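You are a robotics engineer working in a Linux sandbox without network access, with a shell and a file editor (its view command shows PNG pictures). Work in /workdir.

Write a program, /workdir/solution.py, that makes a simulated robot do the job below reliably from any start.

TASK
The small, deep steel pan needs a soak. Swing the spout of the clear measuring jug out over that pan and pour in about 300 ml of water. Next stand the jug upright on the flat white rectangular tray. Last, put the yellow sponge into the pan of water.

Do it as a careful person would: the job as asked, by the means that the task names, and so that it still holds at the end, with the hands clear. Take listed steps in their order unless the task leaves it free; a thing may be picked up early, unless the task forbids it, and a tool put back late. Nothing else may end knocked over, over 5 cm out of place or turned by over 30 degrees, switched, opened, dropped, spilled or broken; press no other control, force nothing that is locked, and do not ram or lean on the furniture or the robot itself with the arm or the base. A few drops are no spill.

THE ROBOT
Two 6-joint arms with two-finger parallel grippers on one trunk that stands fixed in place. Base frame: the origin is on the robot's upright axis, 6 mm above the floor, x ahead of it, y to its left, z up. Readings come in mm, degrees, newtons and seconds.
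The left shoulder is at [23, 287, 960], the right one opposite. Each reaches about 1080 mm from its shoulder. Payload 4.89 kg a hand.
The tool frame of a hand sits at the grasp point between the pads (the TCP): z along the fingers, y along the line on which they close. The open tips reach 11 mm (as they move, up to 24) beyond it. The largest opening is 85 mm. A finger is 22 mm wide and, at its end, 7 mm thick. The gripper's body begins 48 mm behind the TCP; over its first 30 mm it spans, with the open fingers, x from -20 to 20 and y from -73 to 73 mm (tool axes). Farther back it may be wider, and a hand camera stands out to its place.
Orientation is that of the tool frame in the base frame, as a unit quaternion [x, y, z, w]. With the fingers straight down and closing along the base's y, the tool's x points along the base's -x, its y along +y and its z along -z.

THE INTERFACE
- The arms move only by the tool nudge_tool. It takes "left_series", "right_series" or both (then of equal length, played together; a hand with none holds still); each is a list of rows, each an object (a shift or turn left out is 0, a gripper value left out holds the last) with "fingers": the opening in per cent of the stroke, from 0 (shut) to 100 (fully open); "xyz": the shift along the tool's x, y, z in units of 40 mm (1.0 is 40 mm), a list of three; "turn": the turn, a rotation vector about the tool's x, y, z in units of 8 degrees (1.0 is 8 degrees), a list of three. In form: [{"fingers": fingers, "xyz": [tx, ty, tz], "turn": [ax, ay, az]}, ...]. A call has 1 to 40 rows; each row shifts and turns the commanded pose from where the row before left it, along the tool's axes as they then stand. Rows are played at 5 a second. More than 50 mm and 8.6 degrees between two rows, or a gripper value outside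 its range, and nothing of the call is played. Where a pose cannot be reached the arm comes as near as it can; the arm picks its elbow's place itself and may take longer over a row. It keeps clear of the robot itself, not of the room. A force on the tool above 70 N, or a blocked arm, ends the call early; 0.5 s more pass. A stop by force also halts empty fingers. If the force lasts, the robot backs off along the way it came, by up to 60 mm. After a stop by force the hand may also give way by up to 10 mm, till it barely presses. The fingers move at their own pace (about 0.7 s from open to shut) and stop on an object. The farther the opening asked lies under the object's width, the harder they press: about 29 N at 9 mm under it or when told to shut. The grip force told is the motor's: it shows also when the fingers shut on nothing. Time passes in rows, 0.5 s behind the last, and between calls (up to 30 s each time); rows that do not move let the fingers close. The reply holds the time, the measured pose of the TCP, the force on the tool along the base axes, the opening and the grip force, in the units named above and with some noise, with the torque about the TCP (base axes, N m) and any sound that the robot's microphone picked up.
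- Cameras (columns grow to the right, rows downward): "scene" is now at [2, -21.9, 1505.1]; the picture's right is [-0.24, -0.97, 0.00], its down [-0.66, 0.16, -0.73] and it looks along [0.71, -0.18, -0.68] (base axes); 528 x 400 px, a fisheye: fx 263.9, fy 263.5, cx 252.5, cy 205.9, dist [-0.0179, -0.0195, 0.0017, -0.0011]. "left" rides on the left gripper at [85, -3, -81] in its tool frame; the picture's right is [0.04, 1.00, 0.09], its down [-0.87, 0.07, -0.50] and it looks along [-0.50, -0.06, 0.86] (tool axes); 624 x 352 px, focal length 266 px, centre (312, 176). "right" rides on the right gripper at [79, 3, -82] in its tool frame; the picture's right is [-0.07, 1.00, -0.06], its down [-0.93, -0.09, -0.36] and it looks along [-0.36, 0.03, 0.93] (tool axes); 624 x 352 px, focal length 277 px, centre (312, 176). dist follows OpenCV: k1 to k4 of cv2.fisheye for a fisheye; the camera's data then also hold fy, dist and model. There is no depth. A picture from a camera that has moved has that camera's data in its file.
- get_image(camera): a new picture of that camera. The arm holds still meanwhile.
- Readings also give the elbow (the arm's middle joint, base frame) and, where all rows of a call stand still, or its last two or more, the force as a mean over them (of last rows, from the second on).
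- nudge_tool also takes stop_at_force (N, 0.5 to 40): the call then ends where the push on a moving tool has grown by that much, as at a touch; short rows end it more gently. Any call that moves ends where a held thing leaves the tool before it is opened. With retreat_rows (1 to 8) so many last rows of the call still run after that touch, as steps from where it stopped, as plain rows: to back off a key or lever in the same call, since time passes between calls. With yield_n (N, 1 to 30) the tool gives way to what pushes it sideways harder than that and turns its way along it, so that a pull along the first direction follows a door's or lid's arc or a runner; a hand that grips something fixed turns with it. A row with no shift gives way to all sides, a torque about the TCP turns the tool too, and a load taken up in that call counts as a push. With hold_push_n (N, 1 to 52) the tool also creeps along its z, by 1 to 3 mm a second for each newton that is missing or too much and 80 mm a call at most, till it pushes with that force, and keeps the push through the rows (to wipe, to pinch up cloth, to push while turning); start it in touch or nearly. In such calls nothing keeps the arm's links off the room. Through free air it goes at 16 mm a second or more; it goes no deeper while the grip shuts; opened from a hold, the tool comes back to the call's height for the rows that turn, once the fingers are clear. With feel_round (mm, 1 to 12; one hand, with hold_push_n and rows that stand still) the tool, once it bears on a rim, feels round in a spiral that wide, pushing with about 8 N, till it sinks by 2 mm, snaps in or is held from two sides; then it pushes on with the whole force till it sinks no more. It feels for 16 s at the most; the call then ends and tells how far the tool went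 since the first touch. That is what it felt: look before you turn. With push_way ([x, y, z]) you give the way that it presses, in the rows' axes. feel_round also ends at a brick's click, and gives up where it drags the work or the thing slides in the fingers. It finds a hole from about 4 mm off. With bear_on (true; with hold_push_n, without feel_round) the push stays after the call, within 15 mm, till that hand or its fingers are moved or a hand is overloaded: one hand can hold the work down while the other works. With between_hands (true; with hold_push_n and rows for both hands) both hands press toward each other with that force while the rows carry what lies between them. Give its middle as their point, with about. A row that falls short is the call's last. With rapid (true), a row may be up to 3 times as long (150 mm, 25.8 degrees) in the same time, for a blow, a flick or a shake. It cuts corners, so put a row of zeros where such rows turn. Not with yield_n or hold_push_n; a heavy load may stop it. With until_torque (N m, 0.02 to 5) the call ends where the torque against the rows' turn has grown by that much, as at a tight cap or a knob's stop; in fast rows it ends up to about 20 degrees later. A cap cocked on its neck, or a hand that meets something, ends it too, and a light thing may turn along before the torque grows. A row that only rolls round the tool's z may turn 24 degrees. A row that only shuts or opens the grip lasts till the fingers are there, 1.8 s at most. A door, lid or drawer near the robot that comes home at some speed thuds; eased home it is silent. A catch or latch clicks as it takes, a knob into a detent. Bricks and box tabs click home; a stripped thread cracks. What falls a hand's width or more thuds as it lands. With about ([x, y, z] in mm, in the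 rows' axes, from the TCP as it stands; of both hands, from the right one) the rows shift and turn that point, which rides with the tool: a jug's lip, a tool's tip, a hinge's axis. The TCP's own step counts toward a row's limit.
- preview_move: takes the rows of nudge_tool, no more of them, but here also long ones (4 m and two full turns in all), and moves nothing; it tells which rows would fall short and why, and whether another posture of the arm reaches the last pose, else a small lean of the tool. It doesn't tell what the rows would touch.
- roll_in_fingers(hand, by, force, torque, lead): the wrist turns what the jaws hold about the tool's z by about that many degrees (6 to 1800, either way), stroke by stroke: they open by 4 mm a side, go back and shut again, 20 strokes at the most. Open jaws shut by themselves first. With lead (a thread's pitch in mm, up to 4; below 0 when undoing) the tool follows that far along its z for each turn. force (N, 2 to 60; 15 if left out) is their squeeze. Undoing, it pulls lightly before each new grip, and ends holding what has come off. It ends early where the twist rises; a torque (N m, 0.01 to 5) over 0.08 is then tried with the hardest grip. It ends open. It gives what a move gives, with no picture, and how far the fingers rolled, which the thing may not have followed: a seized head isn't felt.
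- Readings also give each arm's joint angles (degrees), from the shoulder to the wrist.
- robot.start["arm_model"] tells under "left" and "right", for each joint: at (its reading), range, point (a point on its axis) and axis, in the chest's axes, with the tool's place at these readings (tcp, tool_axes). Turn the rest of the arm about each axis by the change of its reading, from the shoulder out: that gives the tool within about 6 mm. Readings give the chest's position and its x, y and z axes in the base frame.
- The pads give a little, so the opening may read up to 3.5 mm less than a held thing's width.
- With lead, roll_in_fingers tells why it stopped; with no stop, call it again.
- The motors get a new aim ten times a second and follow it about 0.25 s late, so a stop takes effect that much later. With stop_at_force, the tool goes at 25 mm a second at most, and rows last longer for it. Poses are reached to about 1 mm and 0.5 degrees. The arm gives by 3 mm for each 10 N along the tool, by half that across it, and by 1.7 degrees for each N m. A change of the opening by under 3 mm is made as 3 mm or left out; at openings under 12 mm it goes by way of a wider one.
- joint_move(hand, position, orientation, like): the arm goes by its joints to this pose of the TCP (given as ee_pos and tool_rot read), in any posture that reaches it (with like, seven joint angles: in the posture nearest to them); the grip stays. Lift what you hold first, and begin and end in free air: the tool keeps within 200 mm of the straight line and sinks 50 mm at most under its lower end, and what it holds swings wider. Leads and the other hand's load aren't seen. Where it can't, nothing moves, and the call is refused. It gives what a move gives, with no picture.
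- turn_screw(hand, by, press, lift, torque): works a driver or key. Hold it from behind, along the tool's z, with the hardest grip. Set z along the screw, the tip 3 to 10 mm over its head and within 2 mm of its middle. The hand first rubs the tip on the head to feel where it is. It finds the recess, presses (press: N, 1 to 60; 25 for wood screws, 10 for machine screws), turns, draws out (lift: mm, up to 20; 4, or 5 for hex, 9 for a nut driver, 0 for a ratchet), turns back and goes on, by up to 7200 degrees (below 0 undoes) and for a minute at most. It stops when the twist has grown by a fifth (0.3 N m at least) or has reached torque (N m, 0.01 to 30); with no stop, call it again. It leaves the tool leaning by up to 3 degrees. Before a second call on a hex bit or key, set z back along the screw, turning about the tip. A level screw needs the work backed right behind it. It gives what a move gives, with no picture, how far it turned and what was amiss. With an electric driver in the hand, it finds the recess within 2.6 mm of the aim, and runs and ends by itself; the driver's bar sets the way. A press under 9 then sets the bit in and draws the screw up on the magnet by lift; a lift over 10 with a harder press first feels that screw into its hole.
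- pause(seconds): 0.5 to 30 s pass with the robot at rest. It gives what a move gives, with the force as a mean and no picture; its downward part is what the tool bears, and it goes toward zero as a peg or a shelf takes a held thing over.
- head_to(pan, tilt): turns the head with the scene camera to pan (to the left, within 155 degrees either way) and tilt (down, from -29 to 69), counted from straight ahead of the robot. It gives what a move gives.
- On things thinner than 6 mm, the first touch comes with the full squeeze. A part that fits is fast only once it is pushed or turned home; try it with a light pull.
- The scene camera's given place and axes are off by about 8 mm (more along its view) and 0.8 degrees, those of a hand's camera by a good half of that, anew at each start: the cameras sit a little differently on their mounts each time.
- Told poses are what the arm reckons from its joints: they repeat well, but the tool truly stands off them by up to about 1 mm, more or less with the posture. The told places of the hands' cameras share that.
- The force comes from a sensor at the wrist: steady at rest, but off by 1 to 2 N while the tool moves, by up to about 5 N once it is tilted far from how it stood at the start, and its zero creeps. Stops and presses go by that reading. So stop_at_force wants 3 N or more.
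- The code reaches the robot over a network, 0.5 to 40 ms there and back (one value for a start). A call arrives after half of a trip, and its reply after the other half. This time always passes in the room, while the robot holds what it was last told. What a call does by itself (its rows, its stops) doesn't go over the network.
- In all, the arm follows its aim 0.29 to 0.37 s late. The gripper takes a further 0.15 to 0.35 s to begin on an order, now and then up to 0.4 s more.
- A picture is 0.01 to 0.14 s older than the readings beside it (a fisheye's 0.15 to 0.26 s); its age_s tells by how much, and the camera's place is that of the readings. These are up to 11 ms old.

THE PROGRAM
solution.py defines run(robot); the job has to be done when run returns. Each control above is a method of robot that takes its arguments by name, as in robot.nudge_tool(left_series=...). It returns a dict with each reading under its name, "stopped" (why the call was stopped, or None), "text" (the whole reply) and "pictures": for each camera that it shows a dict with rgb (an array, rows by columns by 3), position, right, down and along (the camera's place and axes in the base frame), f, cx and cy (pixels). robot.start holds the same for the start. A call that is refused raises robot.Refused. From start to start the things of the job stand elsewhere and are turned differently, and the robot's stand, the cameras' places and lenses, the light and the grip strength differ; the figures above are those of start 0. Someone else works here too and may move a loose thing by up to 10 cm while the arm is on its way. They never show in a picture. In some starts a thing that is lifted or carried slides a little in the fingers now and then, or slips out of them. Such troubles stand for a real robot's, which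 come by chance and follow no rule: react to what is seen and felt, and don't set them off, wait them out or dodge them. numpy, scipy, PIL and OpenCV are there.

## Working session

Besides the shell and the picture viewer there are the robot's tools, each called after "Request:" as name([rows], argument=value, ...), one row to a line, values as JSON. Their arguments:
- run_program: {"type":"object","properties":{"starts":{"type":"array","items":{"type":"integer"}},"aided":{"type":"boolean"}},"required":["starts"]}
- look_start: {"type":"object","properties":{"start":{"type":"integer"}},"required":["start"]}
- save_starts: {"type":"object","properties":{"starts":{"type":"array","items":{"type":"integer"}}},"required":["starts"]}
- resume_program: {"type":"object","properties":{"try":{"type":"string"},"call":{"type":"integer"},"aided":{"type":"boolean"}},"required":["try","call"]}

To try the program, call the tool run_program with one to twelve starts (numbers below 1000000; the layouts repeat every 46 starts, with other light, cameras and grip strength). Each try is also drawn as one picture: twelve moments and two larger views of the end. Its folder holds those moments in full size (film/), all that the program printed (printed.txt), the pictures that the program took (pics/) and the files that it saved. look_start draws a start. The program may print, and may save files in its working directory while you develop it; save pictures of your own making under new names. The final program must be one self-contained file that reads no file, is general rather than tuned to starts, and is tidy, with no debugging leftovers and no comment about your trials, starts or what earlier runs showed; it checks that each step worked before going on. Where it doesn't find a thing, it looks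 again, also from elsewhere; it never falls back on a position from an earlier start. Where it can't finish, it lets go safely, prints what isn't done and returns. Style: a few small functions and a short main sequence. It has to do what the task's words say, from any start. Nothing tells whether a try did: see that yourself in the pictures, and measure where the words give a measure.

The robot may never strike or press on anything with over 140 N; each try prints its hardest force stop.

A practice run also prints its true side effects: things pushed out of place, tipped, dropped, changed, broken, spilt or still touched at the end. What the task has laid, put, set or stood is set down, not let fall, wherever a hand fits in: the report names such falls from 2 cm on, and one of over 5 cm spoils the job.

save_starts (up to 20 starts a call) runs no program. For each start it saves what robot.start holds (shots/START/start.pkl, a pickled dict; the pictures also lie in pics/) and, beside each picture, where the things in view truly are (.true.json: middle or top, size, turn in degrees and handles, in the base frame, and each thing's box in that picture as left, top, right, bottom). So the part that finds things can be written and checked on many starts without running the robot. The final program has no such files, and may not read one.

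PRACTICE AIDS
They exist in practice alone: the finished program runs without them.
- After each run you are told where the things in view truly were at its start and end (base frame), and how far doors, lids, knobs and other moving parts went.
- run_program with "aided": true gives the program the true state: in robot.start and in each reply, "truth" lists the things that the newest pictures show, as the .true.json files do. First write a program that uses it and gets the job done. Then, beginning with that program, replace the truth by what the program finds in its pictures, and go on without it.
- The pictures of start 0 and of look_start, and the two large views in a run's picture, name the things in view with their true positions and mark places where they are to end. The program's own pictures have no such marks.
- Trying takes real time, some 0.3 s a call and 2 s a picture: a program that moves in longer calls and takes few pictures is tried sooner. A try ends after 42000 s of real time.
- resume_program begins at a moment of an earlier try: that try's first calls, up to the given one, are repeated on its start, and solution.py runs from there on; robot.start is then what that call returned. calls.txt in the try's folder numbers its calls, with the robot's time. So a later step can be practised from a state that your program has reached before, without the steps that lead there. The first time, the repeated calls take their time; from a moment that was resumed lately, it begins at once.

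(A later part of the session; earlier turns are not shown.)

```bash
cd /workdir; cat src/c_see.py src/d_plan.py
```

```text
# ---------------------------------------------------------------- seeing

NOISE = 10
GREY = np.array([[-0.4, 0.1, 0.15], [1.3, 0.2, 0.25]])          # tints: light, red, yellow, and their play
WHITE = np.array([[0.8, -0.03, -0.05], [0.55, 0.08, 0.1]])
YELLOW = np.array([[0.4, 0.04, 0.35], [0.55, 0.1, 0.15]])
PLAIN = np.array([[0, 0, 0], [0.17, 0.05, 0.06]])               # these three count from the ground's colour
GLASS = np.array([[-0.05, -0.03, -0.03], [0.45, 0.06, 0.07]])
WATER = np.array([[-0.09, -0.075, -0.06], [0.2, 0.045, 0.07]])


def camera_pose(picture):
    axes = np.column_stack([picture["right"], picture["down"], picture["along"]])
    return pose(picture["position"], Rotation.from_matrix(axes).as_matrix())


class View:
    """A picture with its camera, its colours and the directions of its edges, however faint."""

    def __init__(self, picture, lens_shift=(0, 0, 0)):
        self.picture, self.pose = picture, camera_pose(picture) @ pose(lens_shift)
        self.fisheye = picture.get("model") == "fisheye"
        opponents = np.array([[1, 1, 1], [3, -3, 0], [1.5, 1.5, -3]]) / 3      # light, red, yellow
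        colour = (np.log(picture["rgb"] + 15.0) @ opponents.T).astype(np.float32)
        self.colour = cv2.GaussianBlur(colour - np.median(colour, axis=(0, 1)), (0, 0), 0.7)
        slope = cv2.Sobel(self.colour, -1, 1, 0) + 1j * cv2.Sobel(self.colour, -1, 0, 1)
        slope /= np.median(np.abs(slope), axis=(0, 1)) + 0.004
        field = (slope ** 2).sum(-1) / ((np.abs(slope) ** 2).sum(-1) + NOISE)
        field = np.dstack([field.real, field.imag]).astype(np.float32)
        self.edges = {blur: cv2.GaussianBlur(field, (0, 0), blur) for blur in (1, 2, 4)}

    def project(self, points):
        """Pixels, as complex numbers, of points in the camera's frame."""
        lens, side, depth = self.picture, points[..., 0] + 1j * points[..., 1], points[..., 2]
        if not self.fisheye:
            return lens["f"] * side / np.maximum(depth, 1) + complex(lens["cx"] - 0.5, lens["cy"] - 0.5)
        off_axis = np.abs(side) + 1e-6
        angle = np.arctan2(off_axis, depth)
        side *= angle * np.polyval([*lens["dist"][::-1], 1], angle ** 2) / off_axis
        return lens["f"] * side.real + lens["cx"] + 1j * (lens["fy"] * side.imag + lens["cy"])

    def pixels(self, frames, points):
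        return self.project(apply((np.linalg.inv(self.pose) @ frames).astype(np.float32), np.float32(points)))

    def support(self, frames, segments, blur):
        """How well the picture's edges run along short segments (..., 2, 3) given in these frames."""
        a, b = (self.pixels(frames, segments[..., end, :]) for end in (0, 1))
        length = np.abs(b - a) + 1e-6
        way, weight = ((b - a) / length) ** 2, np.minimum(length, np.median(length, -1, keepdims=True))
        field = sample(self.edges[blur], (a + b) / 2)
        return np.average(-field[..., 0] * way.real - field[..., 1] * way.imag, -1, weight)

    def colours(self, frames, shape, height):
        return sample(self.colour, self.pixels(frames, ring(shape, height, 12)[:, 0]))

    def share(self, frames, shape, height, tint, ground=0):
        """The share of a level ring's points that show a tint."""
        off = np.abs(self.colours(frames, shape, height) - ground - tint[0]) / tint[1]
        return np.clip(3 - 2 * off.max(-1), 0, 1).mean(-1)

    def shows_through(self, frames, height, tint):
        """Near 1 where the jug stands on plain ground that shows through it with a tint."""
        inner, outer = [JUG_FOOT - 14] * 3, [JUG_FOOT + 30] * 3
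        ground = np.median(self.colours(frames, outer, 0), 1, keepdims=True)
        return self.share(frames, inner, height, tint, ground) * self.share(frames, outer, 0, PLAIN, ground)

    def stands_out(self, frames, shape, height, tint):
        """Near 1 where a level face shows a tint and its surroundings don't."""
        return (self.share(frames, np.subtract(shape, 14), height, tint)
                * (1 - self.share(frames, np.add(shape, 40), height, tint) ** 2))


def sample(image, pixels):
    return cv2.remap(image, np.float32(pixels.real), np.float32(pixels.imag), cv2.INTER_LINEAR)


def strokes(corners, count):
    """A line through corners, cut into segments of one length."""
    corners = np.asarray(corners, float)
    along = np.cumsum([0, *np.linalg.norm(np.diff(corners, axis=0), axis=1)])
    points = np.column_stack([np.interp(np.linspace(0, along[-1], count + 1), along, c) for c in corners.T])
    return np.stack([points[:-1], points[1:]], 1)


def ring(shape, height, count):
    """Segments round a level rounded rectangle."""
    way = heading(np.arange(2.5, 363, 5))
    return strokes(np.sign(way) * np.subtract(shape, shape[2]) + way * shape[2] + UP * height, count)


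def both_sides(segments):
    return np.concatenate([segments, segments * [1, -1, 1]])


def climb(score, guess, spread, steps, seeds, blur):
    """The values within spread of a guess that score best. steps: rows that each move a pixel's worth."""
    dice = np.random.default_rng(0)
    values = guess + spread * dice.uniform(-1, 1, (seeds, len(guess)))
    values[0] = guess
    scores = np.concatenate([score(part, blur) for part in np.array_split(values, seeds // 2000 + 1)])
    for keep, size in zip(np.geomspace(300, 1, 20).astype(int), np.geomspace(blur, 0.2, 20)):
        values = values[np.argsort(-scores)[:keep], None]
        trials = values + size * dice.normal(size=(keep, 10 + 600 // keep, len(guess))) @ steps
        leaps = np.where(dice.integers(len(guess), size=trials.shape[:2] + (1,)) == np.arange(len(guess)),
                         guess + spread * dice.uniform(-1, 1, trials.shape), values)
        trials[:, ::3], trials[:, :1] = leaps[:, ::3], values
        trials = np.clip(trials, guess - spread, guess + spread)
        scores = score(trials.reshape(-1, len(guess)), 4 if size > 2.5 else 2 if size > 1.2 else 1).reshape(keep, -1)
        values, scores = trials[np.arange(keep), scores.argmax(1)], scores.max(1)
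    return values[0], scores[0]


PADS = both_sides(np.concatenate([          # edges of the open fingers' pads in the tool frame
    strokes([[7.3, 42.6, 11], [-7.3, 42.6, 11], [-11, 42.6, 7.6], [-11, 42.6, -26.3]], 18),
    strokes([[11, 43.9, -26.3], [11, 43.9, 7.6]], 8), strokes([[11, 49, -26.3], [11, 49, 7.6]], 8),
    strokes([[11, 43.5, 7.6], [11, 48, 7.6]], 6), strokes([[11, 44.5, -26.3], [11, 48, -26.3]], 6)]))


def lens_error(picture, mount):
    """How far a hand's camera sits from its told place, judged by the open fingers in its picture."""
    view = View(picture)
    return climb(lambda shifts, blur: view.support(view.pose @ pose(-shifts) @ np.linalg.inv(mount), PADS, blur),
                 np.zeros(3), np.array([18, 18, 28]), np.diag([0.4, 0.4, 0.8]), 6000, 4)


def eye_in(frames, view):
    return np.einsum("nji,nj->ni", frames[:, :3, :3], view.pose[:3, 3] - frames[:, :3, 3])[:, None, None]


def near_side(segments, eye):
    """A ring's segments, with those that face away from the eye shrunk to nothing."""
    outward = np.cross(segments[:, 1:] - segments[:, :1], UP)
    return np.where(dot(eye - segments[:, :1], outward)[..., None] > 0, segments, segments[:, :1])


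def flanks(middle, thick, wide, eye):
    """The two sides, as the eye sees them, of an oval tube along segments in the x-z plane."""
    across = np.cross(middle[:, 1:] - middle[:, :1], [0, 1, 0])
    across /= np.linalg.norm(across, axis=-1, keepdims=True)
    seen = dot(eye - middle, across) / thick + 1j * eye[..., 1] / wide
    sides = [(1 + sign * np.sqrt(np.maximum(np.abs(seen) ** 2 - 1, 0))) * seen / np.maximum(np.abs(seen), 1) ** 2
             for sign in (1j, -1j)]
    return [middle + (thick * side.real)[..., None] * across + (wide * side.imag)[..., None] * [0, 1, 0]
            for side in sides]


def joined(count, *parts):
    return np.concatenate([np.broadcast_to(part, (count, *part.shape[-3:])) for part in parts], 1, dtype=np.float32)


def bore(height):
    return np.interp(height, [0, JUG_HEIGHT], JUG_BORE)


def jug_match(view, places, blur):
    """The fifth value of these places is the water level."""
    frames, level = place_pose(places[:, :4]), places[:, 4, None, None, None]
    eye, circle, angle = eye_in(frames, view), ring((1, 1, 1), 0, 24), np.arange(0.0, 361, 5)
    rim = heading(angle) * (JUG_RIM - 1.2 + 11 * np.exp(-((angle - 180) / 18) ** 2))[:, None] + UP * JUG_HEIGHT
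    axis = strokes([UP * 5, UP * 135], 10)
    wall = bore(axis[..., 2]) + 1.3
    body = joined(len(places), strokes(rim, 40), circle * (JUG_FOOT - 1.2) + UP * 4.5,
                  circle * bore(level) + UP * level, *flanks(axis, wall, wall, eye))
    handle = joined(len(places), *flanks(strokes(HANDLE, 18), 5, 11.5, eye),
                    strokes([[101.5, -9, 120], [101.5, 9, 120]], 3), strokes(rim[31:42], 8))
    tinted = view.shows_through(frames, level.mean(), WATER) ** 2 if view.fisheye else 1
    return tinted * (0.7 * view.support(frames, body, blur) + 0.3 * view.support(frames, handle, blur))


def pan_match(view, places, blur):
    frames = place_pose(places)
    foot = near_side(ring(PAN_FOOT, 2, 24), eye_in(frames, view))
    outline = joined(len(places), ring(PAN_FLANGE, PAN_HEIGHT, 40), ring(PAN_MOUTH, PAN_HEIGHT, 40), foot)
    return view.support(frames, outline, blur) * view.share(frames, PAN_FOOT, PAN_HEIGHT, GREY)


def tray_match(view, places, blur):
    frames, outline = place_pose(places), ring(TRAY_EDGE, TRAY_HEIGHT, 60)
    return view.support(frames, outline, blur) * view.share(frames, np.subtract(TRAY_EDGE, 14), 0, WHITE)


def sponge_match(view, places, blur):
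    frames = place_pose(places)
    foot = near_side(ring(SPONGE_TOP, 2, 30), eye_in(frames, view))
    edges = view.support(frames, joined(len(places), ring(SPONGE_TOP, SPONGE_HEIGHT - 1, 30), foot), blur)
    return (0.3 + 0.7 * edges) * view.stands_out(frames, SPONGE_TOP, SPONGE_HEIGHT, YELLOW)


def mug_match(view, places, blur):
    frames, rim = place_pose(places), [MUG_RADIUS] * 3
    return view.support(frames, ring(rim, MUG_HEIGHT, 24), blur) * view.share(frames, rim, MUG_HEIGHT, GREY)


MATCH = {"tray": tray_match, "sponge": sponge_match, "pan": pan_match, "jug": jug_match, "mug": mug_match}
SURE = {"tray": 0.35, "sponge": 0.4, "pan": 0.43, "jug": 0.2, "mug": 0.52}      # least score of a real sighting


def locate(views, name, guess, spread, taken=(), apart=150):
    """The thing's best place within spread of a guess, shunning places taken, and how well it matches."""
    def score(places, blur):
        clashes = sum(np.linalg.norm(places[:, :2] - place[:2], axis=1) < apart for place in taken)
        return 0.3 ** clashes * np.mean([MATCH[name](view, places, blur) for view in views], 0)

    ray = guess[:3] - views[0].pose[:3, 3]
    pixel = np.linalg.norm(ray) / views[0].picture["f"]
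    steps = np.eye(len(guess)) * pixel
    steps[2, :3] = ray / np.linalg.norm(ray) * 2 * pixel * (spread[2] > 0)
    seeds = int(np.clip(3 * (spread[0] / pixel) ** 2, 3000, 60000))
    return climb(score, guess, np.array(spread[:len(guess)]), steps, seeds, 4 if pixel < 2 else 2)


def is_sighted(views, name, place):
    """Whether every view shows the thing at this place."""
    if name == "jug":
        if max(view.shows_through(place_pose(place[None, :4]), place[4], GLASS)[0] for view in views) < 0.25:
            return False
    return min(MATCH[name](view, place[None], 1)[0] for view in views) > SURE[name]


def has_moved(view, name, place):
    """Whether the view shows the thing clearly better elsewhere than at its place."""
    here = locate([view], name, place, [7, 7, 0, 5, 0])[1]
    return locate([view], name, place, [110, 110, 0, 45, 0])[1] > max(0.65 * SURE[name], here + 0.15)


# ---------------------------------------------------------------- planning

Plan = namedtuple("Plan", "score side hold goal")   # hold: the tool's pose in the held thing's frame
BACK_OFF = pose([0, 0, -65])
CLING = 0.6                                         # extra tilt that it takes to get water over the lip
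AFLOAT = 9                                          # from the table to the floating sponge's underside
SLIDE = 20                                          # the jug may slide till its handle hangs on a finger


def look_pose(hand, target, distance, aside, steepest, table):
    """The steepest pose in reach that aims the hand's camera at a point."""
    for pitch in range(steepest, 40, -5):
        axes = tool_axes(bearing(target - arm_base(hand.side)) + aside, pitch)
        goal = pose(target - axes @ (hand.mount @ [0, -0.12 * distance, distance, 1])[:3], axes)
        if leeway(hand.side, goal[None], table + JUG_HEIGHT / 2) > 6:
            return goal
    raise Trouble("no hand can look there")


def water(level, tilt=0):
    """Millilitres in the jug when the water stands at this level on the spout's side."""
    z, x = np.meshgrid(np.arange(JUG_FLOOR, JUG_HEIGHT), np.arange(0.5 - JUG_RIM, JUG_RIM))
    wet = np.clip(level - (x - SPOUT[0]) * np.tan(np.radians(tilt)) - z, 0, 1)
    return (wet * 2 * np.sqrt(np.maximum(bore(z) ** 2 - x ** 2, 0))).sum() / 1000


def tilt_that_leaves(millilitres):
    tilts = np.arange(FULL_TILT, READY_TILT, -1)
    return np.interp(millilitres, [water(JUG_HEIGHT, tilt - CLING) for tilt in tilts], tilts)


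def handle_holds():
    """Grips on the handle's bar from either side, one finger between bar and jug."""
    for way, camera_up, pitch in product((90, -90), (False, True), (32, 38, 46)):
        axes = tool_axes(way, pitch, camera_up)
        yield pose(np.array([HANDLE_OUT, 0, 105 - 0.45 * pitch]) - 13 * axes[:, 2], axes)


def free_of(things, points, margin):
    """Whether points keep clear of round things (x, y, radius), seen from above."""
    return all(np.linalg.norm(points[..., :2] - thing[:2], axis=-1).min() > thing[2] + margin
               for thing in things)


def stand_leeway(side, hold, place, crockery):
    """Leeway for taking or leaving the jug where it stands."""
    grip = place_pose(place[:4]) @ hold
    path = np.array([raised(grip @ BACK_OFF, CARRY_HEIGHT), grip @ BACK_OFF, grip,
                     raised(grip, CARRY_HEIGHT)])
    camera = apply(path, HAND_BALLS)[:, -1]
    if camera[2, 2] - BALL_RADII[-1] < place[2] + CARRY_HEIGHT and not free_of(crockery, camera, 35):
        return -99
    return leeway(side, path, place[2])


def lifted(place):
    return np.array([place[0], place[1], place[2] + CARRY_HEIGHT, place[3], 0])


def carry_route(side, hold, start, goal, table):
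    """Leeway and jug places for carrying it, turned whichever way round suits the arm."""
    turn = wrap(goal[3] - start[3])
    routes = []
    for swing in (turn, turn - np.copysign(360, turn)):
        places = np.linspace(start, [*goal[:3], start[3] + swing, goal[4]], 25)
        routes.append((leeway(side, place_pose(places) @ hold, table), places))
    return max(routes, key=lambda route: route[0])


def pour_places(pan, yaw, tilts):
    """Jug places that keep the spout low over the pan's mouth and the body clear of its flange."""
    ray = pan[:3] - 22 * heading(bearing(pan)) + np.arange(60.0)[:, None] * heading(yaw)
    well_inside = outside(apply(np.linalg.inv(place_pose(pan)), ray), PAN_MOUTH) < -50
    spout = ray[well_inside][-1] + UP * PAN_HEIGHT
    body = np.vstack([heading(np.arange(0.0, 360, 12)) * np.interp(z, [0, JUG_HEIGHT], [JUG_FOOT, JUG_RIM])
                      + UP * z for z in np.linspace(-SLIDE, JUG_HEIGHT, 34)] + [SPOUT, SPOUT - UP * SLIDE])
    places = []
    for tilt in tilts:
        axes = place_pose([0, 0, 0, yaw, tilt])[:3, :3]
        foot = spout - axes @ SPOUT
        points = apply(np.linalg.inv(place_pose(pan)) @ pose(foot, axes), body)
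        floor = np.clip(PAN_HEIGHT + 24 - 2 * outside(points, PAN_FLANGE), 50, PAN_HEIGHT + 12)
        floor = np.maximum(floor, CARRY_HEIGHT - SLIDE - 5 * (tilt - READY_TILT))
        places.append([*(foot + UP * (floor - points[:, 2]).max()), yaw, tilt])
    return np.array(places)


def pour_options(pan):
    return [pour_places(pan, yaw, np.linspace(READY_TILT, FULL_TILT, 6)) for yaw in range(0, 360, 10)]


def pour_leeway(side, hold, places, pan):
    """Leeway for a pour; jug and hand must not reach out past the pan, where a wall may be."""
    jugs = place_pose(places)
    parts = [(apply(jugs, np.array([[0, 0, 0], [0, 0, JUG_HEIGHT]])), JUG_RIM),
             (apply(jugs @ hold, HAND_BALLS), 40)]
    limit = np.linalg.norm(pan[:2]) + 70
    if any(np.linalg.norm(points[..., :2], axis=-1).max() + size > limit for points, size in parts):
        return -99
    return leeway(side, jugs @ hold, pan[2])


def best_goal(side, hold, start, goals, table):
    """Of (leeway, place) goals, the one with most leeway on the way there and least turning."""
    plans, ample = [], 25 if hold[2, 2] < -0.6 else 4       # a flat grip reaches farther but holds less well
    for room, goal in goals:
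        if room > 0:
            way, places = carry_route(side, hold, start, goal, table)
            if way > 0:
                plans.append(Plan(min(room, way, ample) - abs(places[-1, 3] - start[3]) / 60, side, hold, goal))
    return best(plans)


def best(plans):
    return max((plan for plan in plans if plan), key=lambda plan: plan.score, default=None)


def plan_pour(side, hold, start, pan, options, room=99):
    goals = [(min(room, pour_leeway(side, hold, places, pan)), places[0]) for places in options]
    return best_goal(side, hold, start, goals, pan[2])


def plan_stand(side, hold, start, spot, crockery, yaws=range(0, 360, 15)):
    places = [np.array([*spot[:3], yaw]) for yaw in yaws]
    goals = [(stand_leeway(side, hold, place, crockery), lifted(place)) for place in places
             if free_of(crockery, place[:3] + heading(place[3]) * HANDLE_OUT, 10)]
    return best_goal(side, hold, start, goals, spot[2])


def jug_grips(jug, crockery):
    for side, hold in product(SIDES, handle_holds()):
        room = stand_leeway(side, hold, jug, crockery)
        if room > 0:
            yield room, side, hold


def plan_jug(jug, pan, tray, crockery, options):
    """The best grip that does both the pour and the move to the tray."""
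    plans = [plan_pour(side, hold, lifted(jug), pan, options, room)
             for room, side, hold in jug_grips(jug, crockery)]
    for plan in sorted(filter(None, plans), key=lambda plan: -plan.score):
        if plan.score > 2 and plan_stand(plan.side, plan.hold, plan.goal, tray, crockery):
            return plan
    return None


def plan_turn(jug, pan, tray, crockery, options):
    """A grip that turns the jug where it stands, as near as it can to where another grip can pour."""
    pours = {yaw: plan_jug(np.array([*jug[:3], yaw]), pan, tray, crockery, options)
             for yaw in range(0, 360, 20)}
    plans = []
    for yaw, (room, side, hold) in product(pours, jug_grips(jug, crockery)):
        turn = plan_stand(side, hold, lifted(jug), jug, crockery, [yaw])
        plans += [turn._replace(score=min(turn.score, room, pour.score) - 2 * abs(wrap(wanted - yaw)))
                  for wanted, pour in pours.items() if turn and pour]
    return best(plans)


def room_in_pan(frames, hold, pan):
    """Room between the pan and the sponge at these poses, or the gripper once it has opened."""
    frames = np.linalg.inv(place_pose(pan)) @ frames
    corners = np.array(list(product(*[(-size, size) for size in SPONGE_TOP[:2]], (0, SPONGE_HEIGHT))))
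    points = np.concatenate([apply(frames @ hold, both_sides(GRIPPER_OUTLINE)), apply(frames, corners)], -2)
    depth = PAN_HEIGHT - points[..., 2]
    return np.maximum(-outside(points, PAN_MOUTH) - 0.07 * depth, -depth).min(-1)


def sponge_moves(choices, camera_up, sponge, pan):
    """The hold across the sponge's width, and the sponge's poses from the table down into the pan.

    The fingers may close a little askew: the sponge turns to them.
    """
    def placed(*columns):
        return place_pose(np.stack(np.broadcast_arrays(*columns), -1))

    pitch, ahead, skew, swing, x, y, spare, tilt, dive = choices.T
    yaw = bearing(sponge) + wrap(sponge[3] - bearing(sponge), 180)
    hold = placed(ahead, 0, SPONGE_HEIGHT - 2, 0, -pitch) @ pose([0, 0, 0], tool_axes(0, 0, camera_up))
    start = placed(*sponge[:3], yaw) @ placed(ahead, 0, 0, skew) @ placed(-ahead, 0, 0, 0)
    moves = [start, raised(start, CARRY_HEIGHT)]
    for above in np.linspace(1, 0, 4):
        lean = tilt + above * dive
        height = (AFLOAT + (1 - above) * spare + above * (PAN_HEIGHT + 10)
                  + SPONGE_TOP[0] * np.abs(np.sin(np.radians(lean))))
        moves.append(placed(pan[0] + x, pan[1] + y, pan[2] + height, yaw + swing, lean))
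    return hold, np.array(moves)


def sponge_score(side, hold, moves, pan, jug):
    """Higher the lower the sponge is let go, as long as the arm keeps its margins."""
    joints, balls = solve_arm(side, moves @ hold)
    margins = np.array([joint_room(joints).min(0) - 1, room_in_pan(moves[3:], hold, pan).min(0) - 7,
                        clearance(balls - 16 * heading(jug[3]), jug, JUG_OUTLINE, JUG_HEIGHT).min(0) - 12,
                        clearance(balls[0], pan, PAN_FLANGE, PAN_HEIGHT) - 7])
    fall = (moves[-1] @ [0, 0, SPONGE_HEIGHT / 2, 1])[:, 2] - pan[2] - AFLOAT - SPONGE_HEIGHT / 2
    roll = np.ptp(joints[..., 5], axis=0)
    return (10 * np.minimum(margins, 0) + 0.2 * np.minimum(margins, 10)).sum(0) - fall - roll / 100


def plan_sponge(sponge, pan, jug):
    """The grip and the moves that lay the sponge in the water most gently."""
    plans = []
    for side, camera_up, end in product(SIDES, (False, True), (-1, 1)):
        def score(choices, _):
            awkward = np.abs(choices[:, 1:4]) @ [0.05, 0.2, 0.01]
            return sponge_score(side, *sponge_moves(choices, camera_up, sponge, pan), pan, jug) - awkward

        choice, merit = climb(score, np.array([70.0, 19 * end, 0, 0, 0, 0, 15, 10, 15]),
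                              np.array([20, 19, 12, 60, 20, 20, 15, 20, 15]),
                              np.diag([1, 2, 1, 2, 2, 2, 1, 1, 1]), 4000, 4)
        hold, moves = sponge_moves(choice[None], camera_up, sponge, pan)
        plans.append(Plan(merit, side, hold[0], moves[:, 0]))
    return best(plan for plan in plans if plan.score > -45)
```

```bash
cd /workdir; cat src/e_steps.py
```

```text
# ---------------------------------------------------------------- finding

LOOK = {"tray": (0, 400), "sponge": (35, 320), "pan": (80, 350), "jug": (100, 300)}     # aim's height, distance
GLANCES = (0, -20, 20, -40, 40)
LEVEL_PLAY, SCALE_PLAY = 25, 35                     # mm round the expected water level; grams of weighing error


class Bench:
    """The robot's hands and what it knows of the things on the table."""

    def __init__(self, robot):
        self.robot, self.hands = robot, {side: Hand(robot, side) for side in SIDES}
        self.table, self.owed = TABLE_GUESS, POUR_ML
        self.rough, self.places, self.views, self.crockery = {}, {}, {}, []
        self.misses, self.doubted = {name: [] for name in LOOK}, {}
        self.facing = robot.start["head pan, tilt"][0]

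    def use(self, side):
        """That hand, with the other one parked."""
        for hand in self.hands.values():
            if hand.side != side:
                hand.park(self.table)
        return self.hands.get(side)

    def nearest_hand(self, *names):
        return self.use(min(SIDES, key=lambda side: max(
            np.linalg.norm(self.rough[name][:3] - arm_base(side)) for name in names)))

    def level(self):
        """Where the search for the water level starts: the jug holds more than is still to be poured."""
        return 30 + self.owed / 8

    def scene(self):
        return View(self.robot.get_image(camera="scene")["pictures"]["scene"])

    def survey(self):
        """Rough places from the head camera, which looks another way after each miss."""
        self.use(None)
        way = self.facing + GLANCES[sum(map(len, self.misses.values())) % len(GLANCES)]
        self.robot.head_to(pan=float(way), tilt=40)
        view, guess = self.scene(), np.array([*750 * heading(way)[:2], self.table, 0])
        for name, other in (("tray", None), ("sponge", None), ("pan", "tray"), ("jug", "pan")):
            taken = self.misses[name] + ([self.rough[other]] if other else [])
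            start = np.append(guess, self.level()) if name == "jug" else guess
            self.rough[name] = locate([view], name, start, [550, 550, 0, 180, LEVEL_PLAY], taken)[0]

    def find(self, hand, name, guess=None):
        """A thing's exact place, once two close looks from different sides agree on it."""
        place, views = np.array(self.rough[name] if guess is None else guess), []
        (height, distance), play = LOOK[name], 25 if name == "pan" else 4
        self.misses[name].append(place.copy())      # struck off again once the thing is seen
        for aside, steepest in ((0, 100), (12, 80), (-12, 90), (0, 70), (0, 100)):
            place[2], place[4:] = self.table, self.level()
            hand.travel(look_pose(hand, place[:3] + UP * height, distance, aside, steepest, self.table),
                        self.table, OPEN)
            views = [hand.look(), *views[:1]]
            seen, _ = locate(views, name, place, [120, 120, play, 180, LEVEL_PLAY])
            if is_sighted(views, name, seen):
                if len(views) == 2:
                    self.misses[name].pop()
                    self.places[name], self.views[name] = seen, views
                    return seen
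                place = seen
        raise Trouble(f"the {name} was not found")

    def find_crockery(self):
        """Note the pan and the mugs round the jug, as (x, y, radius)."""
        self.crockery = [np.append(self.places["pan"][:2], 115)]
        for view in self.views["jug"]:
            taken = [self.places["jug"][:4]]
            for _ in range(3):
                mug, score = locate([view], "mug", taken[0], [330, 330, 0, 0], taken, 2 * MUG_RADIUS)
                taken.append(mug)
                if score > SURE["mug"]:
                    self.crockery.append(np.append(mug[:2], MUG_RADIUS + 30))

    def sponge_in_pan(self, hand, guess=None):
        pan = self.find(hand, "pan", guess)
        return locate(self.views["pan"], "sponge", pan + [0, 0, AFLOAT, 0], [40, 40, 8, 90])[1] > SURE["sponge"] / 2

    def check_unmoved(self, name, hand=None):
        """Look with a hand's camera or the head's. A thing found again where it was doubted is trusted."""
        view, place = (hand.look(), self.places[name]) if hand else (self.scene(), self.rough[name])
        trusted = np.linalg.norm(self.places[name][:2] - self.doubted.get(name, 0)) < 15
        if not trusted and has_moved(view, name, place):
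            self.doubted[name] = self.places[name][:2]
            raise Trouble(f"the {name} seems to have been moved")
        return view


# ---------------------------------------------------------------- handling

def carry(hand, goal, table):
    hand.follow(place_pose(carry_route(hand.side, hand.hold, hand.load(), goal, table)[1]) @ hand.hold, 22, 5)


def swing(hand, goal, table):
    """Take a load that needn't stay level to a tool pose: rise, roll the wrist as its limits allow, go."""
    high = within_reach(hand.side, raised(hand.aim, 60))
    here, there = solve_arm(hand.side, np.array([high, goal]))[0]
    hand.travel(tool_pose(hand.side, [*here[:5], there[5]]), table)
    hand.travel(goal, table)


def lift(hand, hold, origin):
    grip, hand.hold, hand.origin = hand.aim, hold, origin
    hand.follow([raised(grip, 15)], 4)
    hand.follow([raised(grip, CARRY_HEIGHT)], 20)


def withdraw(hand):
    """Open the fingers, draw them back and rise."""
    hand.hold = None
    hand.grip(HANDLE_OPENING if hand.on_handle() else OPEN)
    hand.follow([hand.aim @ BACK_OFF], 10)
    hand.follow([within_reach(hand.side, raised(hand.aim, CARRY_HEIGHT))])


def set_down(hand, place):
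    """Lower the load onto the place under it till it touches, and let go."""
    grip = place_pose(place[:4]) @ hand.hold
    hand.follow([raised(grip, 42)], 20)
    hand.follow([raised(grip, -2)], 1.2, touch=4)
    withdraw(hand)


def put_back(hand, table):
    rise = max(0, table + CARRY_HEIGHT - hand.load()[2])
    hand.follow([within_reach(hand.side, raised(hand.aim, rise))], 15)
    if hand.on_handle():
        carry(hand, lifted(hand.origin), table)
    else:
        swing(hand, place_pose(lifted(hand.origin)) @ hand.hold, table)
    set_down(hand, hand.origin)


def take_jug(bench, plan):
    hand, jug = bench.use(plan.side), bench.places["jug"]
    aside = pose([2, 0, 0]) @ plan.hold                 # keeps the inner finger off the jug's wall
    before = place_pose(jug[:4]) @ aside @ BACK_OFF
    hand.travel(raised(before, CARRY_HEIGHT), bench.table, OPEN)
    above = bench.check_unmoved("jug", hand)
    hand.creep(before, HANDLE_OPENING)
    views = [bench.check_unmoved("jug", hand), above, *bench.views["jug"]]
    jug, _ = locate(views, "jug", np.append(jug[:4], bench.level()), [7, 7, 3, 5, LEVEL_PLAY])
    bench.places["jug"] = jug
    hand.follow([place_pose(jug[:4]) @ aside @ BACK_OFF], 5)
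    hand.creep(place_pose(jug[:4]) @ aside)
    hand.play([place_pose(jug[:4]) @ plan.hold] * 2, HANDLE_THICKNESS + 6)
    if abs(hand.grip(0) - HANDLE_THICKNESS) > 3:
        raise Trouble("the fingers missed the handle")
    lift(hand, plan.hold, jug)
    return hand


def jug_in_hand(bench):
    """The hand that holds the jug. If none does, find the things and take it, after turning it if need be."""
    for hand in bench.hands.values():
        if hand.hold is not None:
            return hand
    bench.survey()
    hand = bench.nearest_hand("pan", "jug")
    pan = bench.find(hand, "pan")
    bench.table, bench.facing = pan[2], bearing(pan)
    tray, jug = bench.find(hand, "tray"), bench.places.pop("jug", None)
    options = pour_options(pan)
    for _ in range(4):
        jug = bench.find(hand, "jug", jug)
        bench.find_crockery()
        plan = plan_jug(jug, pan, tray, bench.crockery, options)
        if plan:
            return take_jug(bench, plan)
        plan = needed(plan_turn(jug, pan, tray, bench.crockery, options), "the jug's handle")
        hand = take_jug(bench, plan)
        carry(hand, plan.goal, bench.table)
        set_down(hand, [*jug[:3], plan.goal[3]])
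    raise Trouble("the jug could not be turned for pouring")


def tip(hand, pan, content, dose):
    """Tip the jug, slowly once it starts to run, as far as it takes to lose the dose; then tip it back."""
    tilts = np.linspace(READY_TILT, tilt_that_leaves(content - dose), 24)
    path = place_pose(pour_places(pan, hand.load()[3], tilts)) @ hand.hold
    dry = tilts <= max(READY_TILT, tilt_that_leaves(content) - 9)
    hand.follow(path[dry], 15, 2.5)
    hand.follow(path[~dry], 10, 0.7, ease=False)
    hand.robot.pause(seconds=2)
    hand.follow(path[::-1], 15, 3)


def needed(plan, what):
    if not plan:
        raise Trouble(f"{what} is out of reach")
    return plan


def take_sponge(bench, plan):
    hand, grip = bench.use(plan.side), plan.goal[0] @ plan.hold
    hand.travel(raised(grip, CARRY_HEIGHT + 25), bench.table, OPEN)
    bench.check_unmoved("sponge", hand)
    hand.follow([raised(grip, 50)], 25)
    bench.check_unmoved("sponge", hand)
    hand.creep(grip)
    hand.grip(SPONGE_SQUEEZED)
    if hand.read("finger_force") < 2:
        raise Trouble("the fingers missed the sponge")
    lift(hand, plan.hold, place_of(plan.goal[0]))
    return hand


def lay_in_pan(bench, hand, dip):
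    """Turn the held sponge, lower it through the poses of the dip, let go and come back out."""
    over = within_reach(hand.side, raised(dip[0], 20))
    swing(hand, over, bench.table)
    bench.check_unmoved("pan", hand)
    hand.follow(dip, 5, touch=5)
    if gap(hand.aim, dip[-1])[0] < 25:
        hand.hold = None
        hand.grip(2 * SPONGE_TOP[1] + 6)
    hand.follow([*dip[dip[:, 2, 3] > hand.aim[2, 3]][::-1], over], 12)
    if hand.hold is not None:
        raise Trouble("the hand touched the pan")


# ---------------------------------------------------------------- the job

def pour_water(bench):
    """pour the water into the pan"""
    hand = jug_in_hand(bench)
    pan, content = bench.places["pan"], water(bench.places["jug"][4])
    bench.check_unmoved("pan")
    ready = needed(plan_pour(hand.side, hand.hold, hand.load(), pan, pour_options(pan)), "the pan").goal
    carry(hand, ready, bench.table)
    weight = hand.weigh()
    for share in (0.65, 1, 1):
        bench.check_unmoved("pan")
        dose = share * bench.owed
        tip(hand, pan, content, dose)
        lost = weight - hand.weigh()
        content, weight = content - dose, weight - lost
        bench.owed -= np.clip(dose, lost - SCALE_PLAY, lost + SCALE_PLAY)
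        if bench.owed < SCALE_PLAY:
            return
    raise Trouble("too little water ran out")


def stand_jug(bench):
    """stand the jug on the tray"""
    hand = jug_in_hand(bench)
    tray = bench.places["tray"]
    bench.check_unmoved("tray")
    goal = needed(plan_stand(hand.side, hand.hold, hand.load(), tray, bench.crockery), "the tray").goal
    carry(hand, goal, bench.table)
    bench.check_unmoved("tray")
    set_down(hand, [*tray[:2], bench.table, goal[3]])
    bench.places["jug"] = goal
    jug = bench.find(hand, "jug", goal)
    tray, _ = locate(bench.views["jug"], "tray", tray, [110, 110, 0, 45])
    if outside(apply(np.linalg.inv(place_pose(tray)), jug[:3]), TRAY_EDGE) > -JUG_FOOT - 10:
        raise Trouble("the jug stands on the tray's edge")


def soak_sponge(bench):
    """put the sponge into the pan"""
    bench.survey()
    hand = bench.nearest_hand("pan", "sponge")
    if bench.sponge_in_pan(hand):
        return
    pan, sponge = bench.places["pan"], bench.find(hand, "sponge")
    plan = needed(plan_sponge(sponge, pan, bench.places["jug"]), "the sponge")
    hand = take_sponge(bench, plan)
    lay_in_pan(bench, hand, plan.goal[2:] @ plan.hold)
    if not bench.sponge_in_pan(hand, pan):
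        raise Trouble("the sponge is not in the pan")


def let_go(bench):
    """Put back what a hand holds, and take the hands up out of the way."""
    for hand in bench.hands.values():
        if hand.hold is not None:
            put_back(hand, bench.table)
        elif hand.aim[2, 3] < bench.table + JUG_HEIGHT + 40:
            withdraw(hand)
    bench.use(None)


def attempt(bench, steps):
    """Start with free hands and strike off the steps, one by one, as far as they work."""
    try:
        let_go(bench)
        while steps:
            steps[0](bench)
            steps.pop(0)
    except (Trouble, bench.robot.Refused) as trouble:
        print(f"Trouble: {trouble}.")


def run(robot):
    bench, steps = Bench(robot), [pour_water, stand_jug, soak_sponge]
    for _ in range(ATTEMPTS):
        attempt(bench, steps)
    attempt(bench, [])
    print("Not done: " + "; ".join(step.__doc__ for step in steps) + "." if steps else "Done.")
```

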